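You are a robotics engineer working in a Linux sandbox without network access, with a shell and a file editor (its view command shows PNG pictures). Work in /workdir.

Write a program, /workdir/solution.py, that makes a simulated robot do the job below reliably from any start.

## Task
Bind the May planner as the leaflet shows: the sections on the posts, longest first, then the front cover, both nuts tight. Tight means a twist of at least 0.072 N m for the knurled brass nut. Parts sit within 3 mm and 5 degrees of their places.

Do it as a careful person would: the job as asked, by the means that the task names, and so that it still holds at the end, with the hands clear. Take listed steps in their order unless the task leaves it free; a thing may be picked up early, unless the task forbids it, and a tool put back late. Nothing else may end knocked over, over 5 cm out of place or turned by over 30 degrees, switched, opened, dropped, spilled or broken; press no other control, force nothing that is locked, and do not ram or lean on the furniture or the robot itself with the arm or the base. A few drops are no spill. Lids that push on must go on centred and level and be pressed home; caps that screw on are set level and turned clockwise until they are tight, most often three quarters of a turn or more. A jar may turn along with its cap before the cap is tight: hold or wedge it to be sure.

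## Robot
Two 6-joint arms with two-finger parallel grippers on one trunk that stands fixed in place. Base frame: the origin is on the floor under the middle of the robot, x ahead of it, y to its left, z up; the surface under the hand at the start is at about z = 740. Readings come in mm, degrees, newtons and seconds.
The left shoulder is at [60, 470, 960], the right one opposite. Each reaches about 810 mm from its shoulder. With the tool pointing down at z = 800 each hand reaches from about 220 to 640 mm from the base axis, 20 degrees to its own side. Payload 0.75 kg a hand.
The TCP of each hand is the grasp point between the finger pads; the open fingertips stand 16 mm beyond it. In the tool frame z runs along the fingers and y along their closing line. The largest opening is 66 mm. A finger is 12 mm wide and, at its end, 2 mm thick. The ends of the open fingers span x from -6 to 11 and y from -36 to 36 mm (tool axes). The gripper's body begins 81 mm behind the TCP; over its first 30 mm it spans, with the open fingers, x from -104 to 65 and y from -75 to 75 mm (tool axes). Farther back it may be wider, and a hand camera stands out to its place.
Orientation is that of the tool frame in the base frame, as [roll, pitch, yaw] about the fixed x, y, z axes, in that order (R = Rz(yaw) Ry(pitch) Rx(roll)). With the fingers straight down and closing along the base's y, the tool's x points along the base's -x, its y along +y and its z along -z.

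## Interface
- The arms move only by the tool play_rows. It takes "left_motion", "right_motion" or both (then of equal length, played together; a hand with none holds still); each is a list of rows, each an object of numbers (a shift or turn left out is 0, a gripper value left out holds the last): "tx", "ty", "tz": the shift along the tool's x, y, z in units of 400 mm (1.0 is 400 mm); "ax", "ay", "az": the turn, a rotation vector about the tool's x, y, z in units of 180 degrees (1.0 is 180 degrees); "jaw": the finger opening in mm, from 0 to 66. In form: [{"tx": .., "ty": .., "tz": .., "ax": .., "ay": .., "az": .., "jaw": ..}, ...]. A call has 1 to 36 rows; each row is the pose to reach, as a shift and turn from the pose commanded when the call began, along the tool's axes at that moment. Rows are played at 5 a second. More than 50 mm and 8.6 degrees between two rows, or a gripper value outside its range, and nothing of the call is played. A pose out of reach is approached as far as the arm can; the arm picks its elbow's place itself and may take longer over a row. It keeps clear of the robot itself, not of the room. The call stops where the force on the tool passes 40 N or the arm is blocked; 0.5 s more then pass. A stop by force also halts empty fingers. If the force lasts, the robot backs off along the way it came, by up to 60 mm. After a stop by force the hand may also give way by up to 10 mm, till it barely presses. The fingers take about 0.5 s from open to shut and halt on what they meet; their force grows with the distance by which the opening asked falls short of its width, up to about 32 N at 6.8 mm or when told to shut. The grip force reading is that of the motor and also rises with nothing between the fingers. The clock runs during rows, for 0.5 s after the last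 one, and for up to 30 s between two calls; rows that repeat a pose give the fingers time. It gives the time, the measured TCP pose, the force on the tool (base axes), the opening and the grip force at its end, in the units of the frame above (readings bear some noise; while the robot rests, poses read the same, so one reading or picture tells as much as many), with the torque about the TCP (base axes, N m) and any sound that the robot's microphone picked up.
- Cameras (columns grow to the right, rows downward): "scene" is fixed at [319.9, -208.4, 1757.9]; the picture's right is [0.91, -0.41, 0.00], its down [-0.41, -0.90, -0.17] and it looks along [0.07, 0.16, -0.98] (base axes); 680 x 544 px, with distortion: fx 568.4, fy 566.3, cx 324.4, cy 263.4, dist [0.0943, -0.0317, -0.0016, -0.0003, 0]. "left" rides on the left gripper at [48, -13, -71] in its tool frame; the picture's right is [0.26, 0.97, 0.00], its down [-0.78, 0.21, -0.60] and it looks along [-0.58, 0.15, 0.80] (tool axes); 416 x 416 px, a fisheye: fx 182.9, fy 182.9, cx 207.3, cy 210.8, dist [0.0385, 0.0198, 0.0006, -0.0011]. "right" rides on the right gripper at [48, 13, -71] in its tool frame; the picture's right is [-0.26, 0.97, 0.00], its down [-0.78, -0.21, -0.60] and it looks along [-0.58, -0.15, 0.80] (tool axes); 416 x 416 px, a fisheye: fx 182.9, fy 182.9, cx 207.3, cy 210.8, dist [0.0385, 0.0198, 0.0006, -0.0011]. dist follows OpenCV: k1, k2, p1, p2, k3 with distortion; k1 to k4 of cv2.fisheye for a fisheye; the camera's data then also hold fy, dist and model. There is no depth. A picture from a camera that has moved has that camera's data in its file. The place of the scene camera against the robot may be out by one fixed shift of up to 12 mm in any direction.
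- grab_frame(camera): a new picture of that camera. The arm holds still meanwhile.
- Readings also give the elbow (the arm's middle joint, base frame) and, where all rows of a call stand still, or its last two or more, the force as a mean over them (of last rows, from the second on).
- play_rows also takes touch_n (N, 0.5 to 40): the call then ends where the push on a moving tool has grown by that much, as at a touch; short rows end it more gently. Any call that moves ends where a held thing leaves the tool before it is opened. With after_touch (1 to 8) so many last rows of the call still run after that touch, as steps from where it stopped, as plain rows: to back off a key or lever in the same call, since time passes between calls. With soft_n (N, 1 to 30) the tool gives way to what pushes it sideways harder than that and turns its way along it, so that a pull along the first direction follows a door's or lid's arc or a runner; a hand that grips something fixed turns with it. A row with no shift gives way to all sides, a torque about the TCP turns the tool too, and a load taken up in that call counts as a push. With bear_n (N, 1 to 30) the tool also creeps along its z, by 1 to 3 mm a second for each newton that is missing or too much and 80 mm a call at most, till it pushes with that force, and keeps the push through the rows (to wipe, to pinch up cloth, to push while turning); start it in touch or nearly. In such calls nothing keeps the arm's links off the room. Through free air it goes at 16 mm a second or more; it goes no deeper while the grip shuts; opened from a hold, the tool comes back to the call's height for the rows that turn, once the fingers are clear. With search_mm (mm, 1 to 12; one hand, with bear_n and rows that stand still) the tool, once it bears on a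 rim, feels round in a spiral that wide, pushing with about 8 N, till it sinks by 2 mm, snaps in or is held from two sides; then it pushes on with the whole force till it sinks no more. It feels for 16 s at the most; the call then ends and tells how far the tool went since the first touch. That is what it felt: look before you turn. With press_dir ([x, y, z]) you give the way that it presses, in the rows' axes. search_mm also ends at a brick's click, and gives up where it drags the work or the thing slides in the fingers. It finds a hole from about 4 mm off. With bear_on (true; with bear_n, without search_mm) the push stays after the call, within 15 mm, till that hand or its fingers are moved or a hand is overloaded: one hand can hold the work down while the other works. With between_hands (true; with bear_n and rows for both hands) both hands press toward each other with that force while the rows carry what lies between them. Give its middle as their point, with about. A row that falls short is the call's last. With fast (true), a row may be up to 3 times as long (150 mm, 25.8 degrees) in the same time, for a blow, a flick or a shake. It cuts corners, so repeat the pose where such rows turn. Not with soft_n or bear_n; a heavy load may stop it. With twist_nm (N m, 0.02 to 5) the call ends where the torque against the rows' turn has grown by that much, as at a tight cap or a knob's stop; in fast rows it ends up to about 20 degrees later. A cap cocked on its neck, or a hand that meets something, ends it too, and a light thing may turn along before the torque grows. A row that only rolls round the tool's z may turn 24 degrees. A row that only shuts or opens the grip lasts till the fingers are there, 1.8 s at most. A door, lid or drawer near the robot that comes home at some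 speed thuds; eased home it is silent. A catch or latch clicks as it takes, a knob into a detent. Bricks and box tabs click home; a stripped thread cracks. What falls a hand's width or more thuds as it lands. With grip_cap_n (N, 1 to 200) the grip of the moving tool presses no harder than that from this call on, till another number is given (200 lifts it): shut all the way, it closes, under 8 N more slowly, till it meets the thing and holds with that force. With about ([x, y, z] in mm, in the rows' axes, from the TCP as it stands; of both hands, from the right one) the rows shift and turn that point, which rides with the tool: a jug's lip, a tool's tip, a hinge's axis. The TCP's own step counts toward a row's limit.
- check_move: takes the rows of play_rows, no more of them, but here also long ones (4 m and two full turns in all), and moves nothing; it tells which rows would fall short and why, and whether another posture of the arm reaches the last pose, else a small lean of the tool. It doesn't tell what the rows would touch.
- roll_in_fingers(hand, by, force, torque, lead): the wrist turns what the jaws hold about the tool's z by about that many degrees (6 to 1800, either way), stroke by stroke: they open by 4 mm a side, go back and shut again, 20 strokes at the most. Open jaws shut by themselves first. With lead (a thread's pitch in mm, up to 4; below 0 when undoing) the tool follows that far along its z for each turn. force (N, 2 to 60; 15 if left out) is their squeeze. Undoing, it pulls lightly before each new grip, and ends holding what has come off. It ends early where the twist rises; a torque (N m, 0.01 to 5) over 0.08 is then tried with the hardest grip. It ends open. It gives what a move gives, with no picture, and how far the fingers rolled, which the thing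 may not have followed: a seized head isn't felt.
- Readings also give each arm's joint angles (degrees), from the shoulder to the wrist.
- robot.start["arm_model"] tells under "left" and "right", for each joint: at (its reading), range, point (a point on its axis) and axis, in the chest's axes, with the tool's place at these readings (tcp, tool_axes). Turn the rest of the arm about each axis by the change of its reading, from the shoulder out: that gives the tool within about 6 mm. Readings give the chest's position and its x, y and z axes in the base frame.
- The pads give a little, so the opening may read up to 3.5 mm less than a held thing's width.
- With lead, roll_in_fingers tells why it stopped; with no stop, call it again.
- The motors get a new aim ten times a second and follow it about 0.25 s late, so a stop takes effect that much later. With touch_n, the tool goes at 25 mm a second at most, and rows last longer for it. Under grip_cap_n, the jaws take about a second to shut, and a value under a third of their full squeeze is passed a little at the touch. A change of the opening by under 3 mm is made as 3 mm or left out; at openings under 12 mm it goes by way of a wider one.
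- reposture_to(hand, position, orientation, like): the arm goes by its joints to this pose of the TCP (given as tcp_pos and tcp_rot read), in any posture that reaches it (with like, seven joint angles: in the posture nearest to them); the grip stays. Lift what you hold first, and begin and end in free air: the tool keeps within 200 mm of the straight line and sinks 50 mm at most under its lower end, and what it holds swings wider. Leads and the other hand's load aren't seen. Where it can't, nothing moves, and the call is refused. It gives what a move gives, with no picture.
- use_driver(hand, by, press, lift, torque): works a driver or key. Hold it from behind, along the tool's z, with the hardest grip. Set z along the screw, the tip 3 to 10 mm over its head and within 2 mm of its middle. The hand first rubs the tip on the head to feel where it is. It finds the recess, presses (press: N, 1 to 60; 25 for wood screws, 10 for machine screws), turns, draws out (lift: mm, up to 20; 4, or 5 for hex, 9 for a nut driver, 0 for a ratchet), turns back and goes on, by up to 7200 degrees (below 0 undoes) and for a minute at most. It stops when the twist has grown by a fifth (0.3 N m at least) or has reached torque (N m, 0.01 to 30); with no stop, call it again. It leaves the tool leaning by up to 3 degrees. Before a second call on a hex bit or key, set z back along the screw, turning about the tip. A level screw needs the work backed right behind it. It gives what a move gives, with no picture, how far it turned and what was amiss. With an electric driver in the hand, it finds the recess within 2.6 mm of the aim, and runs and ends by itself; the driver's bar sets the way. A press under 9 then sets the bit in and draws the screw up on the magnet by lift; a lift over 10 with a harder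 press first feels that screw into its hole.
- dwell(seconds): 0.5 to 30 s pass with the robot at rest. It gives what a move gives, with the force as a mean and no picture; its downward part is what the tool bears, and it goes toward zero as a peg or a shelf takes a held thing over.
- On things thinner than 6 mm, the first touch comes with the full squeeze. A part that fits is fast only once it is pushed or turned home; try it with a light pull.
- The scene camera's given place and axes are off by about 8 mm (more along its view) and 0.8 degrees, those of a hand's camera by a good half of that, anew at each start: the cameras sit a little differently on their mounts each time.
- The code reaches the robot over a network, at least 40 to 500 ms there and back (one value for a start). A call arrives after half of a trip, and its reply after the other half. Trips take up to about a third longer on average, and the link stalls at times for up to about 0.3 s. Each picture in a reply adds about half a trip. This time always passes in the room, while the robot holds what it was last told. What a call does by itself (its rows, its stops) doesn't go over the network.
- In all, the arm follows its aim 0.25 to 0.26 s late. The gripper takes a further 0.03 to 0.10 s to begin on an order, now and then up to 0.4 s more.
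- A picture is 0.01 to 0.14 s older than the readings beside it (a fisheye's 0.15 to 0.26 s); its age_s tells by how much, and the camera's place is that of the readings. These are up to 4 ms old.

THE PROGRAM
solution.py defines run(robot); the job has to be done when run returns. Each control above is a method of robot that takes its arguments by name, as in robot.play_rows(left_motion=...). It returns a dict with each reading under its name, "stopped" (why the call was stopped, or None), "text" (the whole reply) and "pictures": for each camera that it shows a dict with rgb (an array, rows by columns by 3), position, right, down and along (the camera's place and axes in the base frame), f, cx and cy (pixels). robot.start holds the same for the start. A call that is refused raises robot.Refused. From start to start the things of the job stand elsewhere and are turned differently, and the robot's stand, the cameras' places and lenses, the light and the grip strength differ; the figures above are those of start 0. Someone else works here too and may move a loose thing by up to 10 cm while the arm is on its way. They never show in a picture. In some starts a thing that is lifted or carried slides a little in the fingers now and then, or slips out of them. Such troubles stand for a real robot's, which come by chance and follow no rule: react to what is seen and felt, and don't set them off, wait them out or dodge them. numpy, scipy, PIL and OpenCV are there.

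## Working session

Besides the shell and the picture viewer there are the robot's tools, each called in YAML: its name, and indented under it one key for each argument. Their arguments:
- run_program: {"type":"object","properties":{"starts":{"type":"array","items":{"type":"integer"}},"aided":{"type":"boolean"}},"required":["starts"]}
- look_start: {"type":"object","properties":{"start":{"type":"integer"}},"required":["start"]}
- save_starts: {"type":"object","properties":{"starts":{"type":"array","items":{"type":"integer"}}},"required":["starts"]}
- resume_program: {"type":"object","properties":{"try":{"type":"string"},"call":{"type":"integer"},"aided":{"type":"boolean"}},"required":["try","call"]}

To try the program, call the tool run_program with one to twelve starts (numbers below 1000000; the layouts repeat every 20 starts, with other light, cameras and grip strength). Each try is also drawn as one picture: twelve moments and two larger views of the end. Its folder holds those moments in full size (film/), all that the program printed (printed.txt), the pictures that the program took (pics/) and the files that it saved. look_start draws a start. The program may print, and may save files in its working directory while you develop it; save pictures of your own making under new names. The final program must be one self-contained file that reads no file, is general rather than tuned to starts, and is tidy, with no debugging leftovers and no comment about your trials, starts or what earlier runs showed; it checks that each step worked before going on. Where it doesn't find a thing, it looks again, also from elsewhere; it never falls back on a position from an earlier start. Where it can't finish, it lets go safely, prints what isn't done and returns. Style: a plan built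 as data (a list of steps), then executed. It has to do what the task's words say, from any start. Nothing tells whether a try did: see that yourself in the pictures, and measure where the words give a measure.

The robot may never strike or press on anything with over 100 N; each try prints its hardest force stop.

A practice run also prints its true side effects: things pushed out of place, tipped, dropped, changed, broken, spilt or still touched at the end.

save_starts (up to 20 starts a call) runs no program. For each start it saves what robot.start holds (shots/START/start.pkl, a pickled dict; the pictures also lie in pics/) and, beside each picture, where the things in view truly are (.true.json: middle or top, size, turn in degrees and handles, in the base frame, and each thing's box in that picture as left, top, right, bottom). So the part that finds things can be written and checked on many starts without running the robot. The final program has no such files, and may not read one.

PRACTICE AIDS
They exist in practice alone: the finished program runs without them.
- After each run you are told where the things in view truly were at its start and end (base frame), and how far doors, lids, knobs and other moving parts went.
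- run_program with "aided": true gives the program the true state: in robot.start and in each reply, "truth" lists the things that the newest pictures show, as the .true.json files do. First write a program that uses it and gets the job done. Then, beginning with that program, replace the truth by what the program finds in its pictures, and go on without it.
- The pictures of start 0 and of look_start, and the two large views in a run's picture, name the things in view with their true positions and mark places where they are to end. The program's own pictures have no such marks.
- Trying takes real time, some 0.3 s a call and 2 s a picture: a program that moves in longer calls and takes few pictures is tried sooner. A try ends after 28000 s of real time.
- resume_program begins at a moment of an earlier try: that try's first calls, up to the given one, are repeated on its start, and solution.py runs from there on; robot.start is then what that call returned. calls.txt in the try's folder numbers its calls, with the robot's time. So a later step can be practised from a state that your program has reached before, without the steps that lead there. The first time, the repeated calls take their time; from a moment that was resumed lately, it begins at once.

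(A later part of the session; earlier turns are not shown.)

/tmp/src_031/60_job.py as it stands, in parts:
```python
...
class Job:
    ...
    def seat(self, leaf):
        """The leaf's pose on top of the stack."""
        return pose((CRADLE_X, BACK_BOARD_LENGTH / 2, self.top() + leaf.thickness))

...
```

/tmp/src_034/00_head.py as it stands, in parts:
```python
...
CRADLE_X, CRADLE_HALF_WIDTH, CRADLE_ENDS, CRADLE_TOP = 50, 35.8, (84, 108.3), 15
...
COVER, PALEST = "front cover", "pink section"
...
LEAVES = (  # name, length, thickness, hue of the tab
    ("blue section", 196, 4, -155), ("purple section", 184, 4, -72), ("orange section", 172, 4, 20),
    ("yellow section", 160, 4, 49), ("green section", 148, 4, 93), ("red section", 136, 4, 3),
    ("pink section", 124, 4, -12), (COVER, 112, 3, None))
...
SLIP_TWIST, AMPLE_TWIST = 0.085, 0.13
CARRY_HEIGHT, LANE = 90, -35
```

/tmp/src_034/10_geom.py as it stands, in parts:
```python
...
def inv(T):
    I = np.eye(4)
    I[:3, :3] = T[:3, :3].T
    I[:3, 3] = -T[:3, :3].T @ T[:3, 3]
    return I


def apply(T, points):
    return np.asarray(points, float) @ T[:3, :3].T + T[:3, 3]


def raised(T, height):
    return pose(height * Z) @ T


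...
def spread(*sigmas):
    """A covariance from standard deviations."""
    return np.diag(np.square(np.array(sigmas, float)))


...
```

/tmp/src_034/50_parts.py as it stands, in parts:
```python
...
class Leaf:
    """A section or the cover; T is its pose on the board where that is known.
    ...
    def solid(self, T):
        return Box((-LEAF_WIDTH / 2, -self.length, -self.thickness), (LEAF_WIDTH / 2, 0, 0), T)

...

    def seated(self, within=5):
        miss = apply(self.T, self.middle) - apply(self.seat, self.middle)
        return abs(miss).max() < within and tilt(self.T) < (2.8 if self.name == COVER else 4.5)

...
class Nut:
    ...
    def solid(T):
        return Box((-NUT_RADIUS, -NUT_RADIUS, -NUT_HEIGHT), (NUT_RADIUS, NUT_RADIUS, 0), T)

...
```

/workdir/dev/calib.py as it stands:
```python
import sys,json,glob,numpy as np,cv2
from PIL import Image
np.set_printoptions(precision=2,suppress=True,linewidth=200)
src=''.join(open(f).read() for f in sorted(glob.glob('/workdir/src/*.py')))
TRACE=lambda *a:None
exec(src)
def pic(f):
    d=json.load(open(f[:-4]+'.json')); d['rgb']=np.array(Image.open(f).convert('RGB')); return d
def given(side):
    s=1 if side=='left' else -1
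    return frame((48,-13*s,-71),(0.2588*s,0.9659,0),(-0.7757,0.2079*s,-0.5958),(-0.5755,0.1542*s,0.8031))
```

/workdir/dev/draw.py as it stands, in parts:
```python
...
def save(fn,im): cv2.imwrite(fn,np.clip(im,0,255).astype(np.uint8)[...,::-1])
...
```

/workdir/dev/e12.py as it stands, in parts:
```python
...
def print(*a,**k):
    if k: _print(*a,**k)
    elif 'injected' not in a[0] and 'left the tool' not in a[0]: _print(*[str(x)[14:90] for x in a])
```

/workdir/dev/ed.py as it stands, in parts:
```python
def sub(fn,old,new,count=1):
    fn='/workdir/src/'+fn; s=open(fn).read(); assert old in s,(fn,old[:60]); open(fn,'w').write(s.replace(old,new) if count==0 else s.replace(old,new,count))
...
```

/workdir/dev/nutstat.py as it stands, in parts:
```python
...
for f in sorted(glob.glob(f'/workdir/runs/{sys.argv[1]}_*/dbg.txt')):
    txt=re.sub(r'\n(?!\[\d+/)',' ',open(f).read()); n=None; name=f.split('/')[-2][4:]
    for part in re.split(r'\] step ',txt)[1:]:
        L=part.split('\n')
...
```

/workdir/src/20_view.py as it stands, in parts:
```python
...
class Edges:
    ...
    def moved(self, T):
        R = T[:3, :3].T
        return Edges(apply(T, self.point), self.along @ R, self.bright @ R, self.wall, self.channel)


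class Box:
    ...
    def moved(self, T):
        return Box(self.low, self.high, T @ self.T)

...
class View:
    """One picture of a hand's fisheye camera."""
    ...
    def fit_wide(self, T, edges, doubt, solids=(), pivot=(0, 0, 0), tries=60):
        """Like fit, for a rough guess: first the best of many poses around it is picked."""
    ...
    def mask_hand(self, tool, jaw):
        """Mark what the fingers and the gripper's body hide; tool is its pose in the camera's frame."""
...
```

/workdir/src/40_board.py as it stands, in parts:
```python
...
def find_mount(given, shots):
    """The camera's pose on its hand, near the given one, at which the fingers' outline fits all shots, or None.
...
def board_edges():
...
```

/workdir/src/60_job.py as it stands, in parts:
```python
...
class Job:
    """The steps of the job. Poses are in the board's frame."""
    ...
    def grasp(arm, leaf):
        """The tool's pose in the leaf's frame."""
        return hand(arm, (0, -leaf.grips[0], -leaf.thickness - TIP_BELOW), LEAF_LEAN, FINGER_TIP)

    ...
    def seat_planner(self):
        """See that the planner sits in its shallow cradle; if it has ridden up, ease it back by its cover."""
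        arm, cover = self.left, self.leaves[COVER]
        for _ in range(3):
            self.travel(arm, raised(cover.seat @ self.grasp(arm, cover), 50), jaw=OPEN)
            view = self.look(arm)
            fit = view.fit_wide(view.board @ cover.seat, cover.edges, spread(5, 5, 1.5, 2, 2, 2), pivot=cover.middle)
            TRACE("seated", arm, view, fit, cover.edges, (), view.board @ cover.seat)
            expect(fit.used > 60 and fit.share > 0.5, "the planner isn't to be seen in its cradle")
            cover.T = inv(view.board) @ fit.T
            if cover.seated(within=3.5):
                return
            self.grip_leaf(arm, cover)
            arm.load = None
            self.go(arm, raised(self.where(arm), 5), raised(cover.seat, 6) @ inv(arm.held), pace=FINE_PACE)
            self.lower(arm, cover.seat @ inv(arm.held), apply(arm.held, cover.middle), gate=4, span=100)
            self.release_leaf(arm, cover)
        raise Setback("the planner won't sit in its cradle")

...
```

View /tmp/cal.png

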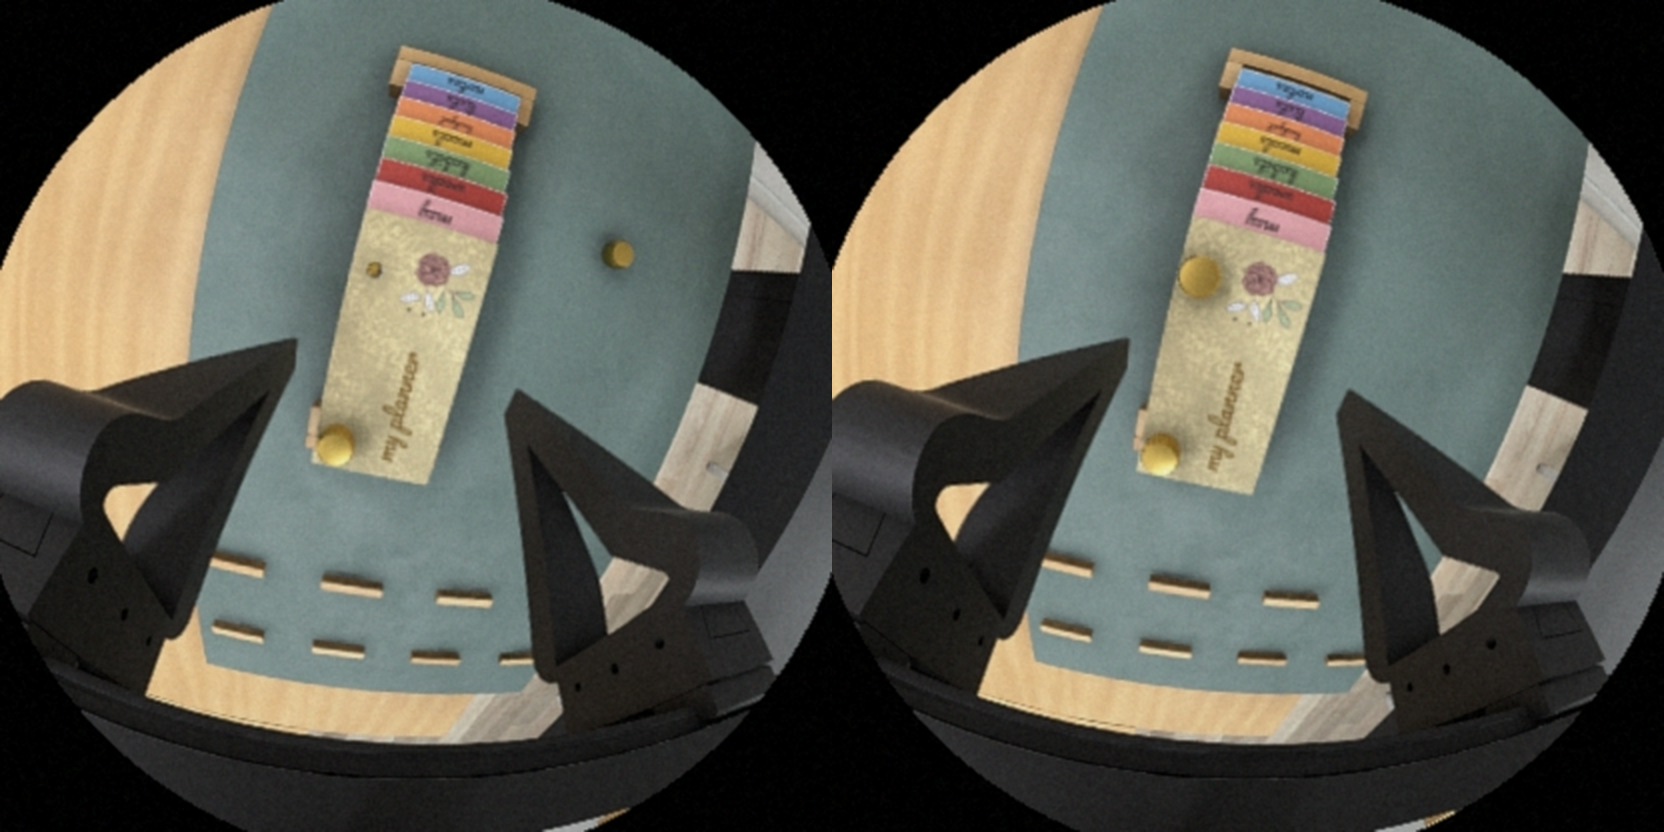

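```bash
cd /workdir && cat > /tmp/seat.py <<'E'
exec(open('/workdir/dev/calib.py').read())
class A: sign=1
leaves=[];floor=CRADLE_TOP
for n,l,t,_ in LEAVES: leaves.append(Leaf(n,l,t,floor)); floor+=t
cover=leaves[-1]; tool=raised(cover.seat@Job.grasp(A,cover),50); E=board_edges()
for r in sorted(glob.glob('/workdir/runs/03[45]_*')):
    fs=sorted(glob.glob(f'{r}/pics/*left.png'),key=lambda f:int(f.split('/')[-1].split('_')[0]))
    if len(fs)<40 or '128' in r or '130' in r: continue
    m=find_mount(given('left'),[(View(pic(f)),j) for f,j in zip(fs[2:4],(66,44))])
    out=[]
    for f in fs[-45:]:
        p=json.load(open(f[:-4]+'.json'))
        if not(425<p['position'][0]<490 and 65<p['position'][1]<135 and 910<p['position'][2]<960 and p['right'][0]<-0.8): continue
        v=View(pic(f)); v.mask_hand(inv(m),66); B=inv(tool@m)
        fit=v.fit_wide(B,E,spread(8,8,5,2,2,2),[l.solid(l.seat).moved(B) for l in leaves],tool[:3,3],tries=150)
        c=v.fit_wide(fit.T@cover.seat,cover.edges,spread(5,5,1.5,2,2,2),pivot=cover.middle); T=inv(fit.T)@c.T
        b=leaves[0]
        miss=apply(T,cover.middle)-apply(cover.seat,cover.middle)
        out.append(f'{miss.round(1)} |{np.linalg.norm(miss):.1f}|')
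    print(r[-3:],*out)
E
python /tmp/seat.py
```

```text
112 [-0.1  0.9  0.1] |0.9| [-0.2  0.4 -0. ] |0.5|
113 [0.3 0.3 0.6] |0.8| [-0.3  1.3  0.5] |1.4| [-0.4  1.2  0.5] |1.4|
114 [-0.7  1.3  0.7] |1.7| [ 6.2 -2.8  2.4] |7.2| [ 6.2 -2.5  2.6] |7.2| [ -3.3 -14.5   3.5] |15.3| [ -5.4 -21.7   8.2] |23.8| [-0.5 -0.   0.9] |1.1| [-0.8  0.3  1. ] |1.3|
115 [-0.7  1.6  0.9] |1.9| [-0.8  1.6  0.7] |1.9|
116 [-1.1  1.2  1.4] |2.1| [0.  0.4 0.9] |1.0|
117 [-0.2  0.9  0.4] |1.0| [-0.5  0.5  0.6] |0.9| [0.8 0.1 0.5] |1.0|
118 [-0.4  0.7  0.8] |1.1| [-0.6  0.3  0.8] |1.1| [-0.7  0.8  0.7] |1.3|
119 [0.1 1.  0.3] |1.1| [-0.4  1.4  0.4] |1.5|
120 [ 0.2 -0.9  1.3] |1.5| [-0.9  0.3  0.9] |1.4| [-0.3 -0.6  0.5] |0.8| [-0.2 -0.6  0.9] |1.1| [-1.1  0.1  2. ] |2.3|
121 [-0.9  0.6  0.8] |1.4| [-0.2  0.7  0.8] |1.1|
122 [-0.7  1.6 -0.2] |1.7| [-0.7  1.3  0.1] |1.5|
123 [-0.3  1.6  1.3] |2.1| [-0.8  1.5  1.4] |2.2|
124 [-0.9  1.5  0.9] |1.9| [-0.5  1.2  1.1] |1.7|
125 [-0.5  0.8  0.4] |1.1| [-0.3  1.   0.4] |1.1|
126 [-0.2  1.1  0.7] |1.3| [-0.2  0.9  0.4] |1.1|
127 [-0.3  0.1  0.9] |1.0| [-0.2  0.4  0.8] |0.9|
129 [-0.8  0.1  1.4] |1.6| [-0.2  0.5  0.1] |0.5| [-0.3  0.7  0.5] |0.9|
131 [-0.6  0.4  1.3] |1.5| [-0.3  0.1  1.4] |1.4|
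132 [-0.4  0.5  0.3] |0.7| [-0.8  0.8 -0. ] |1.1|
133 [-0.4  1.1  0.2] |1.2| [-0.2  0.9  0.2] |0.9|
134 [-0.7  0.1  0.5] |0.9| [-0.7  0.2  0.2] |0.7|
135 [0.2 0.4 0.7] |0.9| [0.1 2.5 2.3] |3.4|
```

```bash
cd /workdir && python - <<'E'
import re,glob,numpy as np
v=[]
for f in glob.glob('runs/03[14]_*/dbg.txt'):
    txt=re.sub(r'\n(?!\[\d+/)',' ',open(f).read())
    for part in re.split(r'\] step ',txt)[1:]:
        if part.startswith('put the'):
            for m in re.findall(r'seated \w+ \S+ \S+ inn \[([^\]]*)\]',part): v.append(np.array(m.split(),float)[:3])
v=np.array(v); n=np.linalg.norm(v,axis=1); print(len(v),np.sort(n)[-10:].round(1))
import sys; sys.path.insert(0,'dev')
from ed import *
sub('50_parts.py','''    def seated(self, within=5):
        miss = apply(self.T, self.middle) - apply(self.seat, self.middle)
        return abs(miss).max() < within and''','''    def seated(self, within=5.5):
        miss = apply(self.T, self.middle) - apply(self.seat, self.middle)
        return np.linalg.norm(miss) < within and''')
sub('60_job.py','''        arm, cover = self.left, self.leaves[COVER]
        for _ in range(3):''','''        arm, cover = self.left, self.leaves[COVER]
        for within in SEAT_LIMITS:''')
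sub('60_job.py','cover.seated(within=3.5)','cover.seated(within)')
sub('00_head.py','CARRY_HEIGHT, LANE = 90, -35','SEAT_LIMITS = (2.7, 3, 3.5, 4)\nCARRY_HEIGHT, LANE = 90, -35')
E
python dev/build.py final && python dev/smoke.py 50 | tail -2; cp -r src /tmp/src_036; grep -c TRACE solution.py
```

```text
190 [2.  2.  2.1 2.2 2.2 2.2 2.3 2.4 2.4 2.4]
smoke ok
0
```

run_program:
  starts: [136,137,138,139,140,141,142,143,144,145,146,147]
  aided: false

```text
start 136: the program ran to its end; ended at 1368 s after 752 calls; force stops 0; side effects: none; picture: runs/037_start136/film.png
truly, at the start (base frame, mm): blue planner section middle [398.0, 180.0, 760.0], turned -90.0 degrees; purple planner section middle [313.0, -330.0, 760.0], turned -90.0 degrees; orange planner section middle [483.0, -330.0, 760.0], turned -90.0 degrees; yellow planner section middle [568.0, 180.0, 760.0], turned -90.0 degrees; green planner section middle [313.0, 180.0, 760.0], turned -90.0 degrees; red planner section middle [568.0, -330.0, 760.0], turned -90.0 degrees; pink planner section middle [398.0, -330.0, 760.0], turned -90.0 degrees; planner front cover middle [482.0, 180.0, 759.0], turned -90.0 degrees; knurled brass nut middle [395.0, 32.0, 755.0], turned -134.0 degrees; knurled brass nut middle [380.0, -115.0, 755.0], turned 90.0 degrees; binding board middle [440.0, -75.0, 752.0], turned -90.0 degrees; planner back board middle [490.0, -75.0, 781.0], turned -90.0 degrees
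truly, at the end (base frame, mm): blue planner section middle [488.0, -73.0, 766.0], turned -90.0 degrees; purple planner section middle [488.0, -67.0, 770.0], turned -90.0 degrees; orange planner section middle [488.0, -61.0, 774.0], turned -90.0 degrees; yellow planner section middle [488.0, -55.0, 778.0], turned -90.0 degrees; green planner section middle [488.0, -49.0, 782.0], turned -90.0 degrees; red planner section middle [488.0, -43.0, 786.0], turned -90.0 degrees; pink planner section middle [488.0, -37.0, 790.0], turned -90.0 degrees; planner front cover middle [488.0, -31.0, 793.0], turned -91.0 degrees; knurled brass nut middle [506.0, 11.0, 801.0], turned -149.0 degrees; knurled brass nut middle [506.0, -63.0, 801.0], turned 43.0 degrees; planner back board middle [488.0, -75.0, 781.0], turned -90.0 degrees; binding board middle [438.0, -76.0, 752.0], turned -90.0 degrees; ink pad block middle [560.0, 672.0, 752.0], turned -90.0 degrees
The nut is tight: it takes a twist of 0.139 N m.
The nut is tight: it takes a twist of 0.131 N m.
The planner is bound.

start 137: the program ran to its end; ended at 1289 s after 753 calls; force stops 0; side effects: none; picture: runs/037_start137/film.png
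truly, at the start (base frame, mm): blue planner section middle [398.0, 180.0, 760.0], turned -90.0 degrees; purple planner section middle [313.0, -330.0, 760.0], turned -90.0 degrees; orange planner section middle [483.0, -330.0, 760.0], turned -90.0 degrees; yellow planner section middle [568.0, 180.0, 760.0], turned -90.0 degrees; green planner section middle [313.0, 180.0, 760.0], turned -90.0 degrees; red planner section middle [567.0, -330.0, 760.0], turned -90.0 degrees; pink planner section middle [397.0, -330.0, 760.0], turned -90.0 degrees; planner front cover middle [482.0, 180.0, 759.0], turned -90.0 degrees; knurled brass nut middle [380.0, -35.0, 755.0], turned 90.0 degrees; knurled brass nut middle [380.0, -115.0, 755.0], turned 90.0 degrees; binding board middle [440.0, -75.0, 752.0], turned -90.0 degrees; planner back board middle [490.0, -75.0, 781.0], turned -90.0 degrees
truly, at the end (base frame, mm): blue planner section middle [488.0, -74.0, 766.0], turned -90.0 degrees; purple planner section middle [488.0, -68.0, 770.0], turned -90.0 degrees; orange planner section middle [488.0, -62.0, 774.0], turned -90.0 degrees; yellow planner section middle [488.0, -56.0, 778.0], turned -90.0 degrees; green planner section middle [488.0, -50.0, 782.0], turned -90.0 degrees; red planner section middle [488.0, -44.0, 786.0], turned -90.0 degrees; pink planner section middle [488.0, -38.0, 790.0], turned -90.0 degrees; planner front cover middle [488.0, -32.0, 793.0], turned -90.0 degrees; knurled brass nut middle [506.0, 10.0, 801.0], turned 64.0 degrees; knurled brass nut middle [506.0, -64.0, 801.0], turned 47.0 degrees; planner back board middle [488.0, -76.0, 781.0], turned -90.0 degrees; binding board middle [438.0, -77.0, 752.0], turned -90.0 degrees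; ink pad block middle [560.0, 672.0, 752.0], turned -90.0 degrees
The nut is tight: it takes a twist of 0.132 N m.
The nut is tight: it takes a twist of 0.137 N m.
The planner is bound.

start 138: the program ran to its end; ended at 1597 s after 783 calls; force stops 0; side effects: none; picture: runs/037_start138/film.png
truly, at the start (base frame, mm): blue planner section middle [498.0, 180.0, 760.0], turned -90.0 degrees; purple planner section middle [413.0, -330.0, 760.0], turned -90.0 degrees; orange planner section middle [583.0, -330.0, 760.0], turned -90.0 degrees; yellow planner section middle [668.0, 180.0, 760.0], turned -90.0 degrees; green planner section middle [413.0, 180.0, 760.0], turned -90.0 degrees; red planner section middle [668.0, -330.0, 760.0], turned -90.0 degrees; pink planner section middle [498.0, -330.0, 760.0], turned -90.0 degrees; planner front cover middle [582.0, 180.0, 759.0], turned -90.0 degrees; knurled brass nut middle [492.0, 25.0, 755.0], turned -170.0 degrees; knurled brass nut middle [480.0, -115.0, 755.0], turned 90.0 degrees; binding board middle [540.0, -75.0, 752.0], turned -90.0 degrees; planner back board middle [590.0, -75.0, 781.0], turned -90.0 degrees
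truly, at the end (base frame, mm): blue planner section middle [566.0, -72.0, 766.0], turned -93.0 degrees; purple planner section middle [566.0, -66.0, 770.0], turned -93.0 degrees; orange planner section middle [567.0, -60.0, 774.0], turned -93.0 degrees; yellow planner section middle [567.0, -54.0, 778.0], turned -92.0 degrees; green planner section middle [567.0, -47.0, 782.0], turned -93.0 degrees; red planner section middle [567.0, -41.0, 786.0], turned -93.0 degrees; pink planner section middle [567.0, -35.0, 790.0], turned -93.0 degrees; planner front cover middle [568.0, -29.0, 793.0], turned -93.0 degrees; knurled brass nut middle [588.0, 11.0, 801.0], turned 175.0 degrees; planner back board middle [566.0, -74.0, 781.0], turned -93.0 degrees; binding board middle [517.0, -72.0, 752.0], turned -93.0 degrees; ink pad block middle [660.0, 672.0, 752.0], turned -90.0 degrees
The nut is tight: it takes a twist of 0.133 N m.
The nut is tight: it takes a twist of 0.151 N m.
The planner is bound.

start 139: the program ran to its end; ended at 1344 s after 773 calls; force stops 0; side effects: none; picture: runs/037_start139/film.png
truly, at the start (base frame, mm): blue planner section middle [398.0, 230.0, 760.0], turned -90.0 degrees; purple planner section middle [313.0, -280.0, 760.0], turned -90.0 degrees; orange planner section middle [483.0, -280.0, 760.0], turned -90.0 degrees; yellow planner section middle [568.0, 230.0, 760.0], turned -90.0 degrees; green planner section middle [313.0, 230.0, 760.0], turned -90.0 degrees; red planner section middle [568.0, -280.0, 760.0], turned -90.0 degrees; pink planner section middle [398.0, -280.0, 760.0], turned -90.0 degrees; planner front cover middle [482.0, 230.0, 759.0], turned -90.0 degrees; knurled brass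 nut middle [400.0, 26.0, 755.0], turned -167.0 degrees; knurled brass nut middle [380.0, -65.0, 755.0], turned 90.0 degrees; binding board middle [440.0, -25.0, 752.0], turned -90.0 degrees; planner back board middle [490.0, -25.0, 781.0], turned -90.0 degrees
truly, at the end (base frame, mm): blue planner section middle [487.0, -23.0, 766.0], turned -90.0 degrees; purple planner section middle [487.0, -17.0, 770.0], turned -90.0 degrees; orange planner section middle [487.0, -11.0, 774.0], turned -90.0 degrees; yellow planner section middle [487.0, -6.0, 778.0], turned -90.0 degrees; green planner section middle [487.0, 1.0, 782.0], turned -90.0 degrees; red planner section middle [487.0, 7.0, 786.0], turned -90.0 degrees; pink planner section middle [487.0, 13.0, 790.0], turned -90.0 degrees; planner front cover middle [487.0, 19.0, 793.0], turned -90.0 degrees; planner back board middle [487.0, -25.0, 781.0], turned -90.0 degrees; binding board middle [437.0, -25.0, 752.0], turned -90.0 degrees; ink pad block middle [560.0, 722.0, 752.0], turned -90.0 degrees
The nut is tight: it takes a twist of 0.139 N m.
Trying to screw the second nut tight: stopped in row 6 (left hand): the held thing left the tool; the commanded pose is now the measured one
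The nut is tight: it takes a twist of 0.141 N m.
The planner is bound.

start 140: the program ran to its end; ended at 1324 s after 809 calls; force stops 0; side effects: none; picture: runs/037_start140/film.png
truly, at the start (base frame, mm): blue planner section middle [397.0, 230.0, 760.0], turned -90.0 degrees; purple planner section middle [313.0, -280.0, 760.0], turned -90.0 degrees; orange planner section middle [483.0, -280.0, 760.0], turned -90.0 degrees; yellow planner section middle [567.0, 230.0, 760.0], turned -90.0 degrees; green planner section middle [312.0, 230.0, 760.0], turned -90.0 degrees; red planner section middle [568.0, -280.0, 760.0], turned -90.0 degrees; pink planner section middle [398.0, -280.0, 760.0], turned -90.0 degrees; planner front cover middle [482.0, 230.0, 759.0], turned -90.0 degrees; knurled brass nut middle [380.0, 15.0, 755.0], turned 90.0 degrees; knurled brass nut middle [380.0, -65.0, 755.0], turned 90.0 degrees; binding board middle [440.0, -25.0, 752.0], turned -90.0 degrees; planner back board middle [490.0, -25.0, 781.0], turned -90.0 degrees; binding leaflet middle [803.0, -57.0, 873.0], turned -77.0 degrees
truly, at the end (base frame, mm): blue planner section middle [487.0, -25.0, 766.0], turned -90.0 degrees; purple planner section middle [487.0, -19.0, 770.0], turned -90.0 degrees; orange planner section middle [487.0, -13.0, 774.0], turned -90.0 degrees; yellow planner section middle [487.0, -7.0, 778.0], turned -90.0 degrees; green planner section middle [486.0, -1.0, 782.0], turned -90.0 degrees; red planner section middle [487.0, 5.0, 786.0], turned -90.0 degrees; pink planner section middle [486.0, 11.0, 790.0], turned -90.0 degrees; planner front cover middle [486.0, 17.0, 793.0], turned -90.0 degrees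; knurled brass nut middle [505.0, 59.0, 801.0], turned -95.0 degrees; knurled brass nut middle [505.0, -15.0, 801.0], turned 36.0 degrees; planner back board middle [487.0, -27.0, 781.0], turned -90.0 degrees; binding board middle [437.0, -27.0, 752.0], turned -90.0 degrees; ink pad block middle [560.0, 722.0, 752.0], turned -90.0 degrees
The nut is tight: it takes a twist of 0.135 N m.
The nut is tight: it takes a twist of 0.115 N m.
The planner is bound.

start 141: the program ran to its end; ended at 1288 s after 742 calls; force stops 0; side effects: none; picture: runs/037_start141/film.png
truly, at the start (base frame, mm): blue planner section middle [448.0, 230.0, 760.0], turned -90.0 degrees; purple planner section middle [363.0, -280.0, 760.0], turned -90.0 degrees; orange planner section middle [533.0, -280.0, 760.0], turned -90.0 degrees; yellow planner section middle [618.0, 230.0, 760.0], turned -90.0 degrees; green planner section middle [363.0, 230.0, 760.0], turned -90.0 degrees; red planner section middle [618.0, -280.0, 760.0], turned -90.0 degrees; pink planner section middle [448.0, -280.0, 760.0], turned -90.0 degrees; planner front cover middle [532.0, 230.0, 759.0], turned -90.0 degrees; knurled brass nut middle [440.0, 91.0, 755.0], turned 33.0 degrees; knurled brass nut middle [430.0, -65.0, 755.0], turned 90.0 degrees; binding board middle [490.0, -25.0, 752.0], turned -90.0 degrees; planner back board middle [540.0, -25.0, 781.0], turned -90.0 degrees
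truly, at the end (base frame, mm): blue planner section middle [529.0, -20.0, 766.0], turned -91.0 degrees; purple planner section middle [528.0, -14.0, 770.0], turned -91.0 degrees; orange planner section middle [529.0, -8.0, 774.0], turned -91.0 degrees; yellow planner section middle [529.0, -3.0, 778.0], turned -91.0 degrees; green planner section middle [529.0, 4.0, 782.0], turned -91.0 degrees; red planner section middle [529.0, 9.0, 786.0], turned -91.0 degrees; pink planner section middle [529.0, 15.0, 790.0], turned -91.0 degrees; planner front cover middle [529.0, 21.0, 793.0], turned -91.0 degrees; knurled brass nut middle [548.0, 63.0, 801.0], turned 7.0 degrees; knurled brass nut middle [547.0, -11.0, 801.0], turned 64.0 degrees; planner back board middle [529.0, -22.0, 781.0], turned -91.0 degrees; binding board middle [479.0, -22.0, 752.0], turned -91.0 degrees; ink pad block middle [610.0, 722.0, 752.0], turned -90.0 degrees
Trying to put the orange section on the posts: stopped in row 3 (right hand): the held thing left the tool; the commanded pose is now the measured one
The nut is tight: it takes a twist of 0.137 N m.
The nut is tight: it takes a twist of 0.141 N m.
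The planner is bound.

start 142: the program ran to its end; ended at 1445 s after 800 calls; force stops 0; side effects: none; picture: runs/037_start142/film.png
truly, at the start (base frame, mm): blue planner section middle [497.0, 230.0, 760.0], turned -90.0 degrees; purple planner section middle [413.0, -280.0, 760.0], turned -90.0 degrees; orange planner section middle [583.0, -280.0, 760.0], turned -90.0 degrees; yellow planner section middle [667.0, 230.0, 760.0], turned -90.0 degrees; green planner section middle [412.0, 230.0, 760.0], turned -90.0 degrees; red planner section middle [668.0, -280.0, 760.0], turned -90.0 degrees; pink planner section middle [498.0, -280.0, 760.0], turned -90.0 degrees; planner front cover middle [582.0, 230.0, 759.0], turned -90.0 degrees; knurled brass nut middle [480.0, 15.0, 755.0], turned 90.0 degrees; knurled brass nut middle [480.0, -65.0, 755.0], turned 90.0 degrees; binding board middle [540.0, -25.0, 752.0], turned -90.0 degrees
truly, at the end (base frame, mm): blue planner section middle [568.0, -24.0, 766.0], turned -91.0 degrees; purple planner section middle [567.0, -18.0, 770.0], turned -91.0 degrees; orange planner section middle [567.0, -12.0, 774.0], turned -91.0 degrees; yellow planner section middle [568.0, -7.0, 778.0], turned -91.0 degrees; green planner section middle [567.0, 0.0, 782.0], turned -91.0 degrees; red planner section middle [568.0, 6.0, 786.0], turned -91.0 degrees; pink planner section middle [568.0, 11.0, 790.0], turned -92.0 degrees; planner front cover middle [568.0, 18.0, 793.0], turned -92.0 degrees; knurled brass nut middle [587.0, 59.0, 801.0], turned 61.0 degrees; knurled brass nut middle [585.0, -15.0, 801.0], turned 42.0 degrees; planner back board middle [567.0, -27.0, 781.0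], turned -91.0 degrees; binding board middle [517.0, -26.0, 752.0], turned -91.0 degrees; ink pad block middle [660.0, 722.0, 752.0], turned -90.0 degrees
The nut is tight: it takes a twist of 0.143 N m.
The nut is tight: it takes a twist of 0.154 N m.
The planner is bound.

start 143: the program ran to its end; ended at 1378 s after 816 calls; force stops 0; side effects: none; picture: runs/037_start143/film.png
truly, at the start (base frame, mm): blue planner section middle [448.0, 230.0, 760.0], turned -90.0 degrees; purple planner section middle [363.0, -280.0, 760.0], turned -90.0 degrees; orange planner section middle [533.0, -280.0, 760.0], turned -90.0 degrees; yellow planner section middle [618.0, 230.0, 760.0], turned -90.0 degrees; green planner section middle [363.0, 230.0, 760.0], turned -90.0 degrees; red planner section middle [618.0, -280.0, 760.0], turned -90.0 degrees; pink planner section middle [448.0, -280.0, 760.0], turned -90.0 degrees; planner front cover middle [532.0, 230.0, 759.0], turned -90.0 degrees; knurled brass nut middle [431.0, 42.0, 755.0], turned -111.0 degrees; knurled brass nut middle [444.0, -56.0, 755.0], turned -104.0 degrees; binding board middle [490.0, -25.0, 752.0], turned -90.0 degrees; planner back board middle [540.0, -25.0, 781.0], turned -90.0 degrees
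truly, at the end (base frame, mm): blue planner section middle [535.0, -26.0, 766.0], turned -90.0 degrees; purple planner section middle [535.0, -20.0, 770.0], turned -90.0 degrees; orange planner section middle [535.0, -14.0, 774.0], turned -90.0 degrees; yellow planner section middle [536.0, -8.0, 778.0], turned -90.0 degrees; green planner section middle [536.0, -2.0, 782.0], turned -90.0 degrees; red planner section middle [536.0, 4.0, 786.0], turned -90.0 degrees; pink planner section middle [536.0, 10.0, 790.0], turned -90.0 degrees; planner front cover middle [536.0, 17.0, 793.0], turned -90.0 degrees; knurled brass nut middle [554.0, 58.0, 801.0], turned -141.0 degrees; knurled brass nut middle [554.0, -16.0, 801.0], turned 72.0 degrees; planner back board middle [536.0, -28.0, 781.0], turned -90.0 degrees; binding board middle [486.0, -28.0, 752.0], turned -90.0 degrees; ink pad block middle [610.0, 722.0, 752.0], turned -90.0 degrees
The nut is tight: it takes a twist of 0.143 N m.
The nut is tight: it takes a twist of 0.139 N m.
The planner is bound.

start 144: the program ran to its end; ended at 1173 s after 699 calls; force stops 0; side effects: none; picture: runs/037_start144/film.png
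truly, at the start (base frame, mm): blue planner section middle [398.0, 230.0, 760.0], turned -90.0 degrees; purple planner section middle [313.0, -280.0, 760.0], turned -90.0 degrees; orange planner section middle [483.0, -280.0, 760.0], turned -90.0 degrees; yellow planner section middle [568.0, 230.0, 760.0], turned -90.0 degrees; green planner section middle [313.0, 230.0, 760.0], turned -90.0 degrees; red planner section middle [568.0, -280.0, 760.0], turned -90.0 degrees; pink planner section middle [398.0, -280.0, 760.0], turned -90.0 degrees; planner front cover middle [482.0, 230.0, 759.0], turned -90.0 degrees; knurled brass nut middle [387.0, 75.0, 755.0], turned 42.0 degrees; knurled brass nut middle [398.0, -73.0, 755.0], turned 161.0 degrees; binding board middle [440.0, -25.0, 752.0], turned -90.0 degrees; planner back board middle [490.0, -25.0, 781.0], turned -90.0 degrees
truly, at the end (base frame, mm): blue planner section middle [486.0, -25.0, 766.0], turned -90.0 degrees; purple planner section middle [486.0, -19.0, 770.0], turned -90.0 degrees; orange planner section middle [486.0, -13.0, 774.0], turned -90.0 degrees; yellow planner section middle [486.0, -7.0, 778.0], turned -90.0 degrees; green planner section middle [486.0, -1.0, 782.0], turned -90.0 degrees; red planner section middle [486.0, 5.0, 786.0], turned -90.0 degrees; pink planner section middle [486.0, 11.0, 790.0], turned -90.0 degrees; planner front cover middle [486.0, 17.0, 793.0], turned -90.0 degrees; knurled brass nut middle [504.0, 59.0, 801.0], turned 17.0 degrees; knurled brass nut middle [504.0, -15.0, 801.0], turned 113.0 degrees; planner back board middle [486.0, -27.0, 781.0], turned -90.0 degrees; binding board middle [437.0, -28.0, 752.0], turned -90.0 degrees; ink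 pad block middle [560.0, 722.0, 752.0], turned -90.0 degrees
The nut is tight: it takes a twist of 0.157 N m.
The nut is tight: it takes a twist of 0.141 N m.
The planner is bound.

start 145: the program ran to its end; ended at 1391 s after 767 calls; force stops 0; side effects: none; picture: runs/037_start145/film.png
truly, at the start (base frame, mm): blue planner section middle [497.0, 230.0, 760.0], turned -90.0 degrees; purple planner section middle [413.0, -280.0, 760.0], turned -90.0 degrees; orange planner section middle [583.0, -280.0, 760.0], turned -90.0 degrees; yellow planner section middle [667.0, 230.0, 760.0], turned -90.0 degrees; green planner section middle [412.0, 230.0, 760.0], turned -90.0 degrees; red planner section middle [668.0, -280.0, 760.0], turned -90.0 degrees; pink planner section middle [498.0, -280.0, 760.0], turned -90.0 degrees; planner front cover middle [582.0, 230.0, 759.0], turned -90.0 degrees; knurled brass nut middle [480.0, 15.0, 755.0], turned 90.0 degrees; knurled brass nut middle [494.0, -59.0, 755.0], turned 49.0 degrees; binding board middle [540.0, -25.0, 752.0], turned -90.0 degrees; planner back board middle [590.0, -25.0, 781.0], turned -90.0 degrees
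truly, at the end (base frame, mm): blue planner section middle [576.0, -20.0, 766.0], turned -91.0 degrees; purple planner section middle [576.0, -14.0, 770.0], turned -91.0 degrees; orange planner section middle [577.0, -8.0, 774.0], turned -91.0 degrees; yellow planner section middle [577.0, -3.0, 778.0], turned -91.0 degrees; green planner section middle [576.0, 3.0, 782.0], turned -91.0 degrees; red planner section middle [576.0, 10.0, 786.0], turned -91.0 degrees; pink planner section middle [577.0, 16.0, 790.0], turned -91.0 degrees; planner front cover middle [576.0, 22.0, 793.0], turned -91.0 degrees; knurled brass nut middle [596.0, 63.0, 801.0], turned 63.0 degrees; knurled brass nut middle [594.0, -11.0, 801.0], turned 126.0 degrees; planner back board middle [576.0, -23.0, 781.0], turned -91.0 degrees; binding board middle [526.0, -22.0, 752.0], turned -91.0 degrees; ink pad block middle [660.0, 722.0, 752.0], turned -90.0 degrees
The nut is tight: it takes a twist of 0.132 N m.
The nut is tight: it takes a twist of 0.141 N m.
The planner is bound.

start 146: the program ran to its end; ended at 1638 s after 832 calls; force stops 0; side effects: none; picture: runs/037_start146/film.png
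truly, at the start (base frame, mm): blue planner section middle [397.0, 230.0, 760.0], turned -90.0 degrees; purple planner section middle [313.0, -280.0, 760.0], turned -90.0 degrees; orange planner section middle [483.0, -280.0, 760.0], turned -90.0 degrees; yellow planner section middle [567.0, 230.0, 760.0], turned -90.0 degrees; green planner section middle [312.0, 230.0, 760.0], turned -90.0 degrees; red planner section middle [568.0, -280.0, 760.0], turned -90.0 degrees; pink planner section middle [398.0, -280.0, 760.0], turned -90.0 degrees; planner front cover middle [482.0, 230.0, 759.0], turned -90.0 degrees; knurled brass nut middle [384.0, 100.0, 755.0], turned -88.0 degrees; knurled brass nut middle [380.0, -65.0, 755.0], turned 90.0 degrees; binding board middle [440.0, -25.0, 752.0], turned -90.0 degrees; planner back board middle [490.0, -25.0, 781.0], turned -90.0 degrees
truly, at the end (base frame, mm): blue planner section middle [486.0, -23.0, 766.0], turned -90.0 degrees; purple planner section middle [487.0, -17.0, 770.0], turned -90.0 degrees; orange planner section middle [487.0, -11.0, 774.0], turned -90.0 degrees; yellow planner section middle [487.0, -5.0, 778.0], turned -90.0 degrees; green planner section middle [486.0, 1.0, 782.0], turned -90.0 degrees; red planner section middle [486.0, 7.0, 786.0], turned -90.0 degrees; pink planner section middle [486.0, 13.0, 790.0], turned -90.0 degrees; planner front cover middle [486.0, 19.0, 793.0], turned -90.0 degrees; knurled brass nut middle [505.0, 60.0, 801.0], turned -112.0 degrees; knurled brass nut middle [504.0, -14.0, 801.0], turned 46.0 degrees; planner back board middle [486.0, -26.0, 781.0], turned -90.0 degrees; binding board middle [437.0, -25.0, 752.0], turned -90.0 degrees; ink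 pad block middle [560.0, 722.0, 752.0], turned -90.0 degrees
Trying to put the orange section on the posts: stopped in row 6 (right hand): the held thing left the tool; the commanded pose is now the measured one
Trying to put the pink section on the posts: stopped in row 6 (right hand): the held thing left the tool; the commanded pose is now the measured one
The nut is tight: it takes a twist of 0.107 N m.
Trying to screw the second nut tight: stopped in row 3 (left hand): the held thing left the tool; the commanded pose is now the measured one
The nut is tight: it takes a twist of 0.133 N m.
The planner is bound.

start 147: the program ran to its end; ended at 1213 s after 738 calls; force stops 0; side effects: none; picture: runs/037_start147/film.png
truly, at the start (base frame, mm): blue planner section middle [447.0, 180.0, 760.0], turned -90.0 degrees; purple planner section middle [363.0, -330.0, 760.0], turned -90.0 degrees; orange planner section middle [533.0, -330.0, 760.0], turned -90.0 degrees; yellow planner section middle [617.0, 180.0, 760.0], turned -90.0 degrees; green planner section middle [362.0, 180.0, 760.0], turned -90.0 degrees; red planner section middle [618.0, -330.0, 760.0], turned -90.0 degrees; pink planner section middle [448.0, -330.0, 760.0], turned -90.0 degrees; planner front cover middle [532.0, 180.0, 759.0], turned -90.0 degrees; knurled brass nut middle [447.0, 49.0, 755.0], turned -145.0 degrees; knurled brass nut middle [430.0, -115.0, 755.0], turned 90.0 degrees; binding board middle [490.0, -75.0, 752.0], turned -90.0 degrees; planner back board middle [540.0, -75.0, 781.0], turned -90.0 degrees
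truly, at the end (base frame, mm): blue planner section middle [532.0, -73.0, 766.0], turned -91.0 degrees; purple planner section middle [532.0, -67.0, 770.0], turned -91.0 degrees; orange planner section middle [532.0, -61.0, 774.0], turned -91.0 degrees; yellow planner section middle [532.0, -55.0, 778.0], turned -91.0 degrees; green planner section middle [532.0, -49.0, 782.0], turned -91.0 degrees; red planner section middle [532.0, -43.0, 786.0], turned -91.0 degrees; pink planner section middle [532.0, -36.0, 790.0], turned -91.0 degrees; planner front cover middle [532.0, -30.0, 793.0], turned -91.0 degrees; knurled brass nut middle [550.0, 11.0, 801.0], turned 179.0 degrees; knurled brass nut middle [550.0, -63.0, 801.0], turned 52.0 degrees; planner back board middle [531.0, -74.0, 781.0], turned -91.0 degrees; binding board middle [482.0, -74.0, 752.0], turned -91.0 degrees; ink pad block middle [610.0, 672.0, 752.0], turned -90.0 degrees
The nut is tight: it takes a twist of 0.135 N m.
The nut is tight: it takes a twist of 0.131 N m.
The planner is bound.
```

```bash
cd /workdir && python - <<'E'
from PIL import Image,ImageDraw
import glob,json
W=Image.new('RGB',(400*6,620*2))
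for i,r in enumerate(sorted(glob.glob('runs/037_*'))):
    fs=sorted(glob.glob(f'{r}/pics/*left.png'),key=lambda f:int(f.split('/')[-1].split('_')[0]))
    f=[f for f in fs if (lambda p:425<p['position'][0]<490 and 65<p['position'][1]<135 and 910<p['position'][2]<960 and p['right'][0]<-0.8)(json.load(open(f[:-4]+'.json')))][-1]
    im=Image.open(f).crop((120,5,300,284)).resize((400,620),Image.LANCZOS); ImageDraw.Draw(im).text((5,5),r[-3:],fill=(255,255,0),font_size=30)
    W.paste(im,(400*(i%6),620*(i//6)))
W.resize((1800,930),Image.LANCZOS).save('/tmp/end.png')
E
cmp solution.py runs/037_start147/solution.py && echo same
```

```text
same
```

View /tmp/end.png

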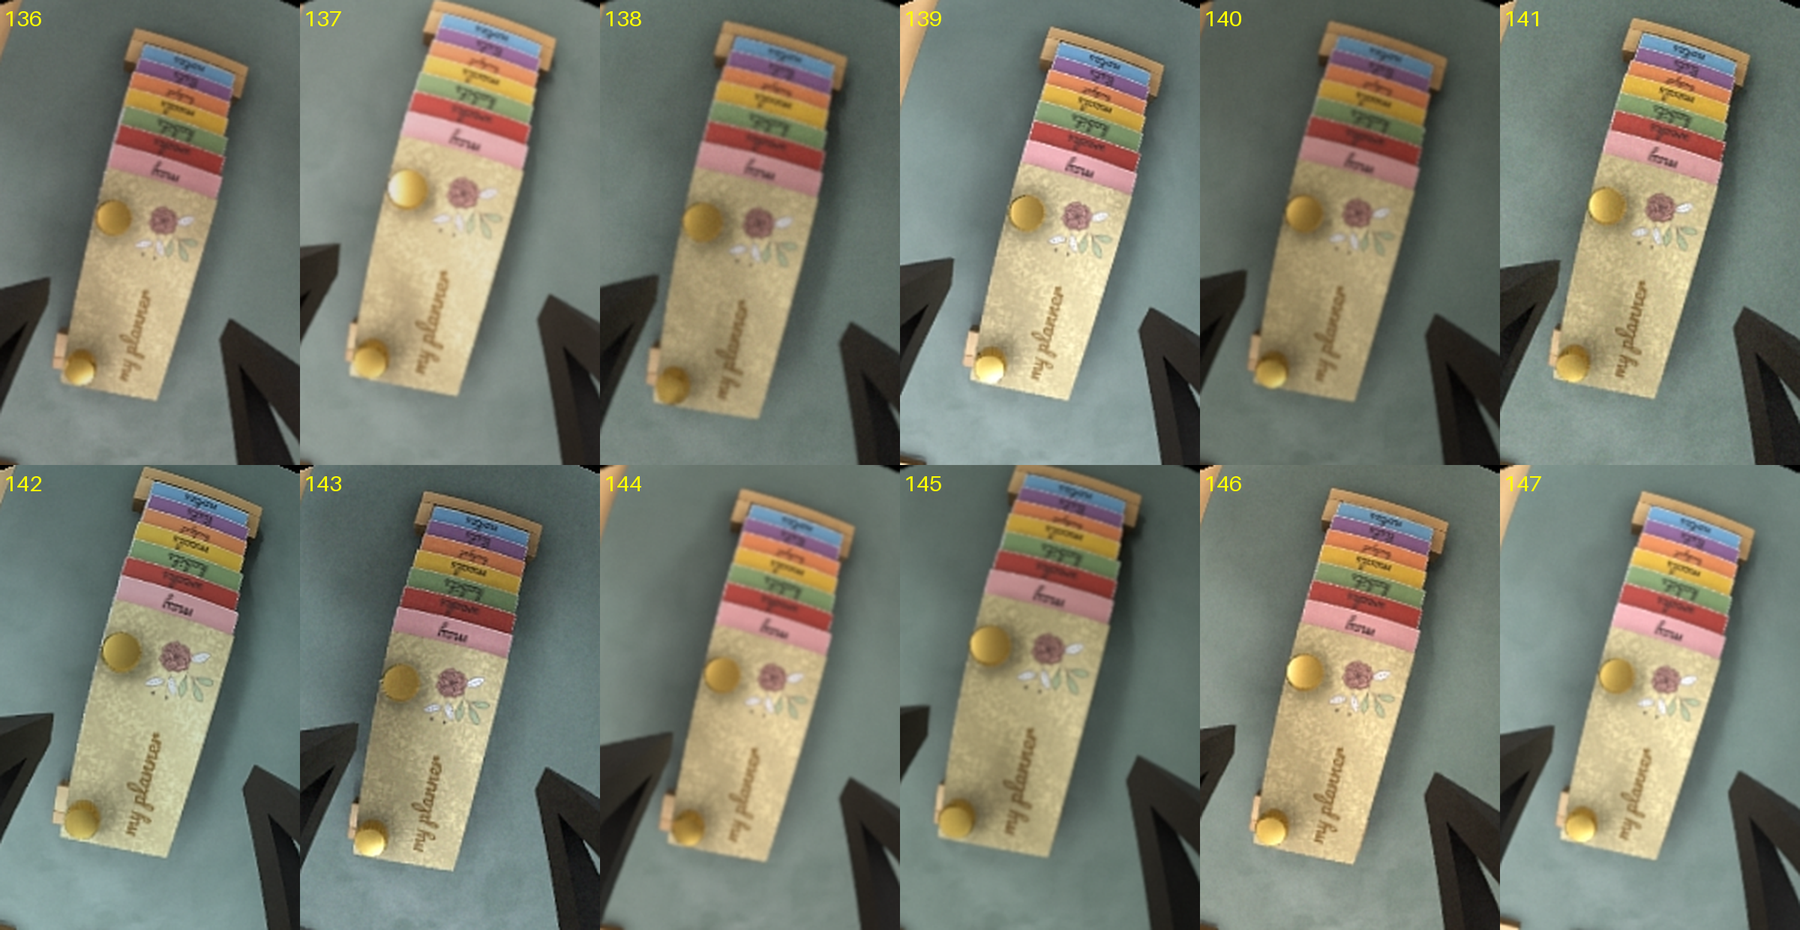

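View /workdir/runs/037_start139/film.png

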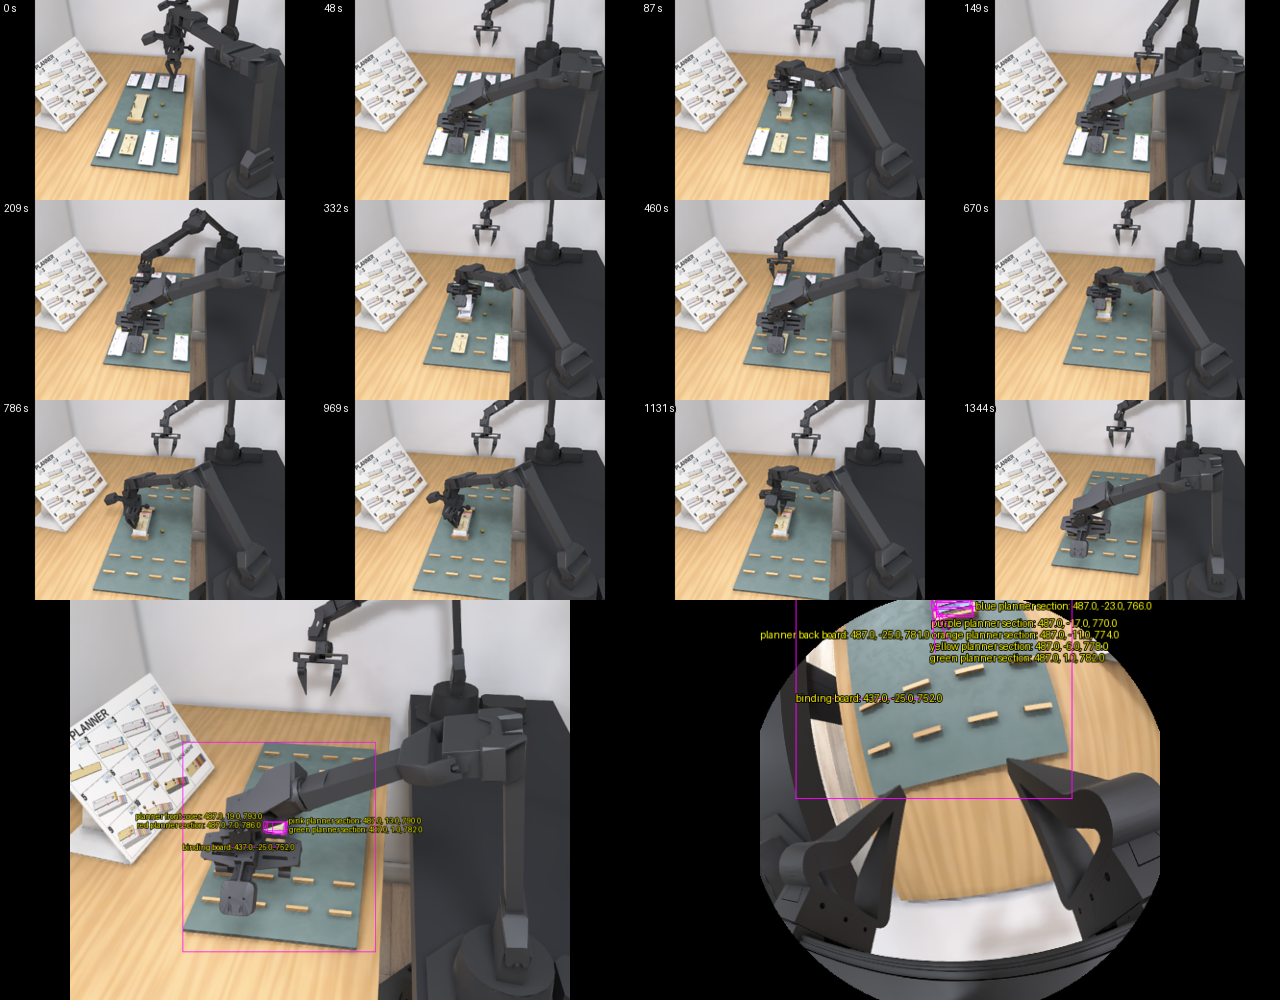

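```bash
cd /workdir && python - <<'E'
import ast,re,collections
s=open('solution.py').read(); t=ast.parse(s)
words=collections.Counter(re.findall(r'[A-Za-z_]\w*',s))
names=set()
for n in ast.walk(t):
    if isinstance(n,(ast.FunctionDef,ast.ClassDef)): names.add(n.name)
    if isinstance(n,ast.Attribute) and isinstance(n.ctx,ast.Store): names.add(n.attr)
print('unused',[n for n in names if words[n]<2])
for f in [t]+[n for n in ast.walk(t) if isinstance(n,ast.FunctionDef)]:
    st={n.id for n in ast.walk(f) if isinstance(n,ast.Name) and isinstance(n.ctx,ast.Store)}
    ld={n.id for n in ast.walk(f) if isinstance(n,ast.Name) and isinstance(n.ctx,ast.Load)}
    ar={a.arg for a in f.args.args} if f is not t else set()
    u=(st|ar)-ld-{'_','self'}
    if u: print(getattr(f,'name','module'),u)
print([l.strip() for l in s.splitlines() if re.search(r'\b(trial|debug|TODO|earlier run|start \d)',l,re.I)])
print([l.strip()[:60] for l in s.splitlines() if 'print(' in l])
E
```

```text
unused ['__len__', '__getitem__', '__add__']
[]
['print(f"The nut is tight: it takes a twist of {twist:.3f} N ', 'print(f"Trying to {title}: {fault}")', 'print("Not done:", "; ".join(entry[0] for entry in PLAN[done', 'print("The planner is bound.")']
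```

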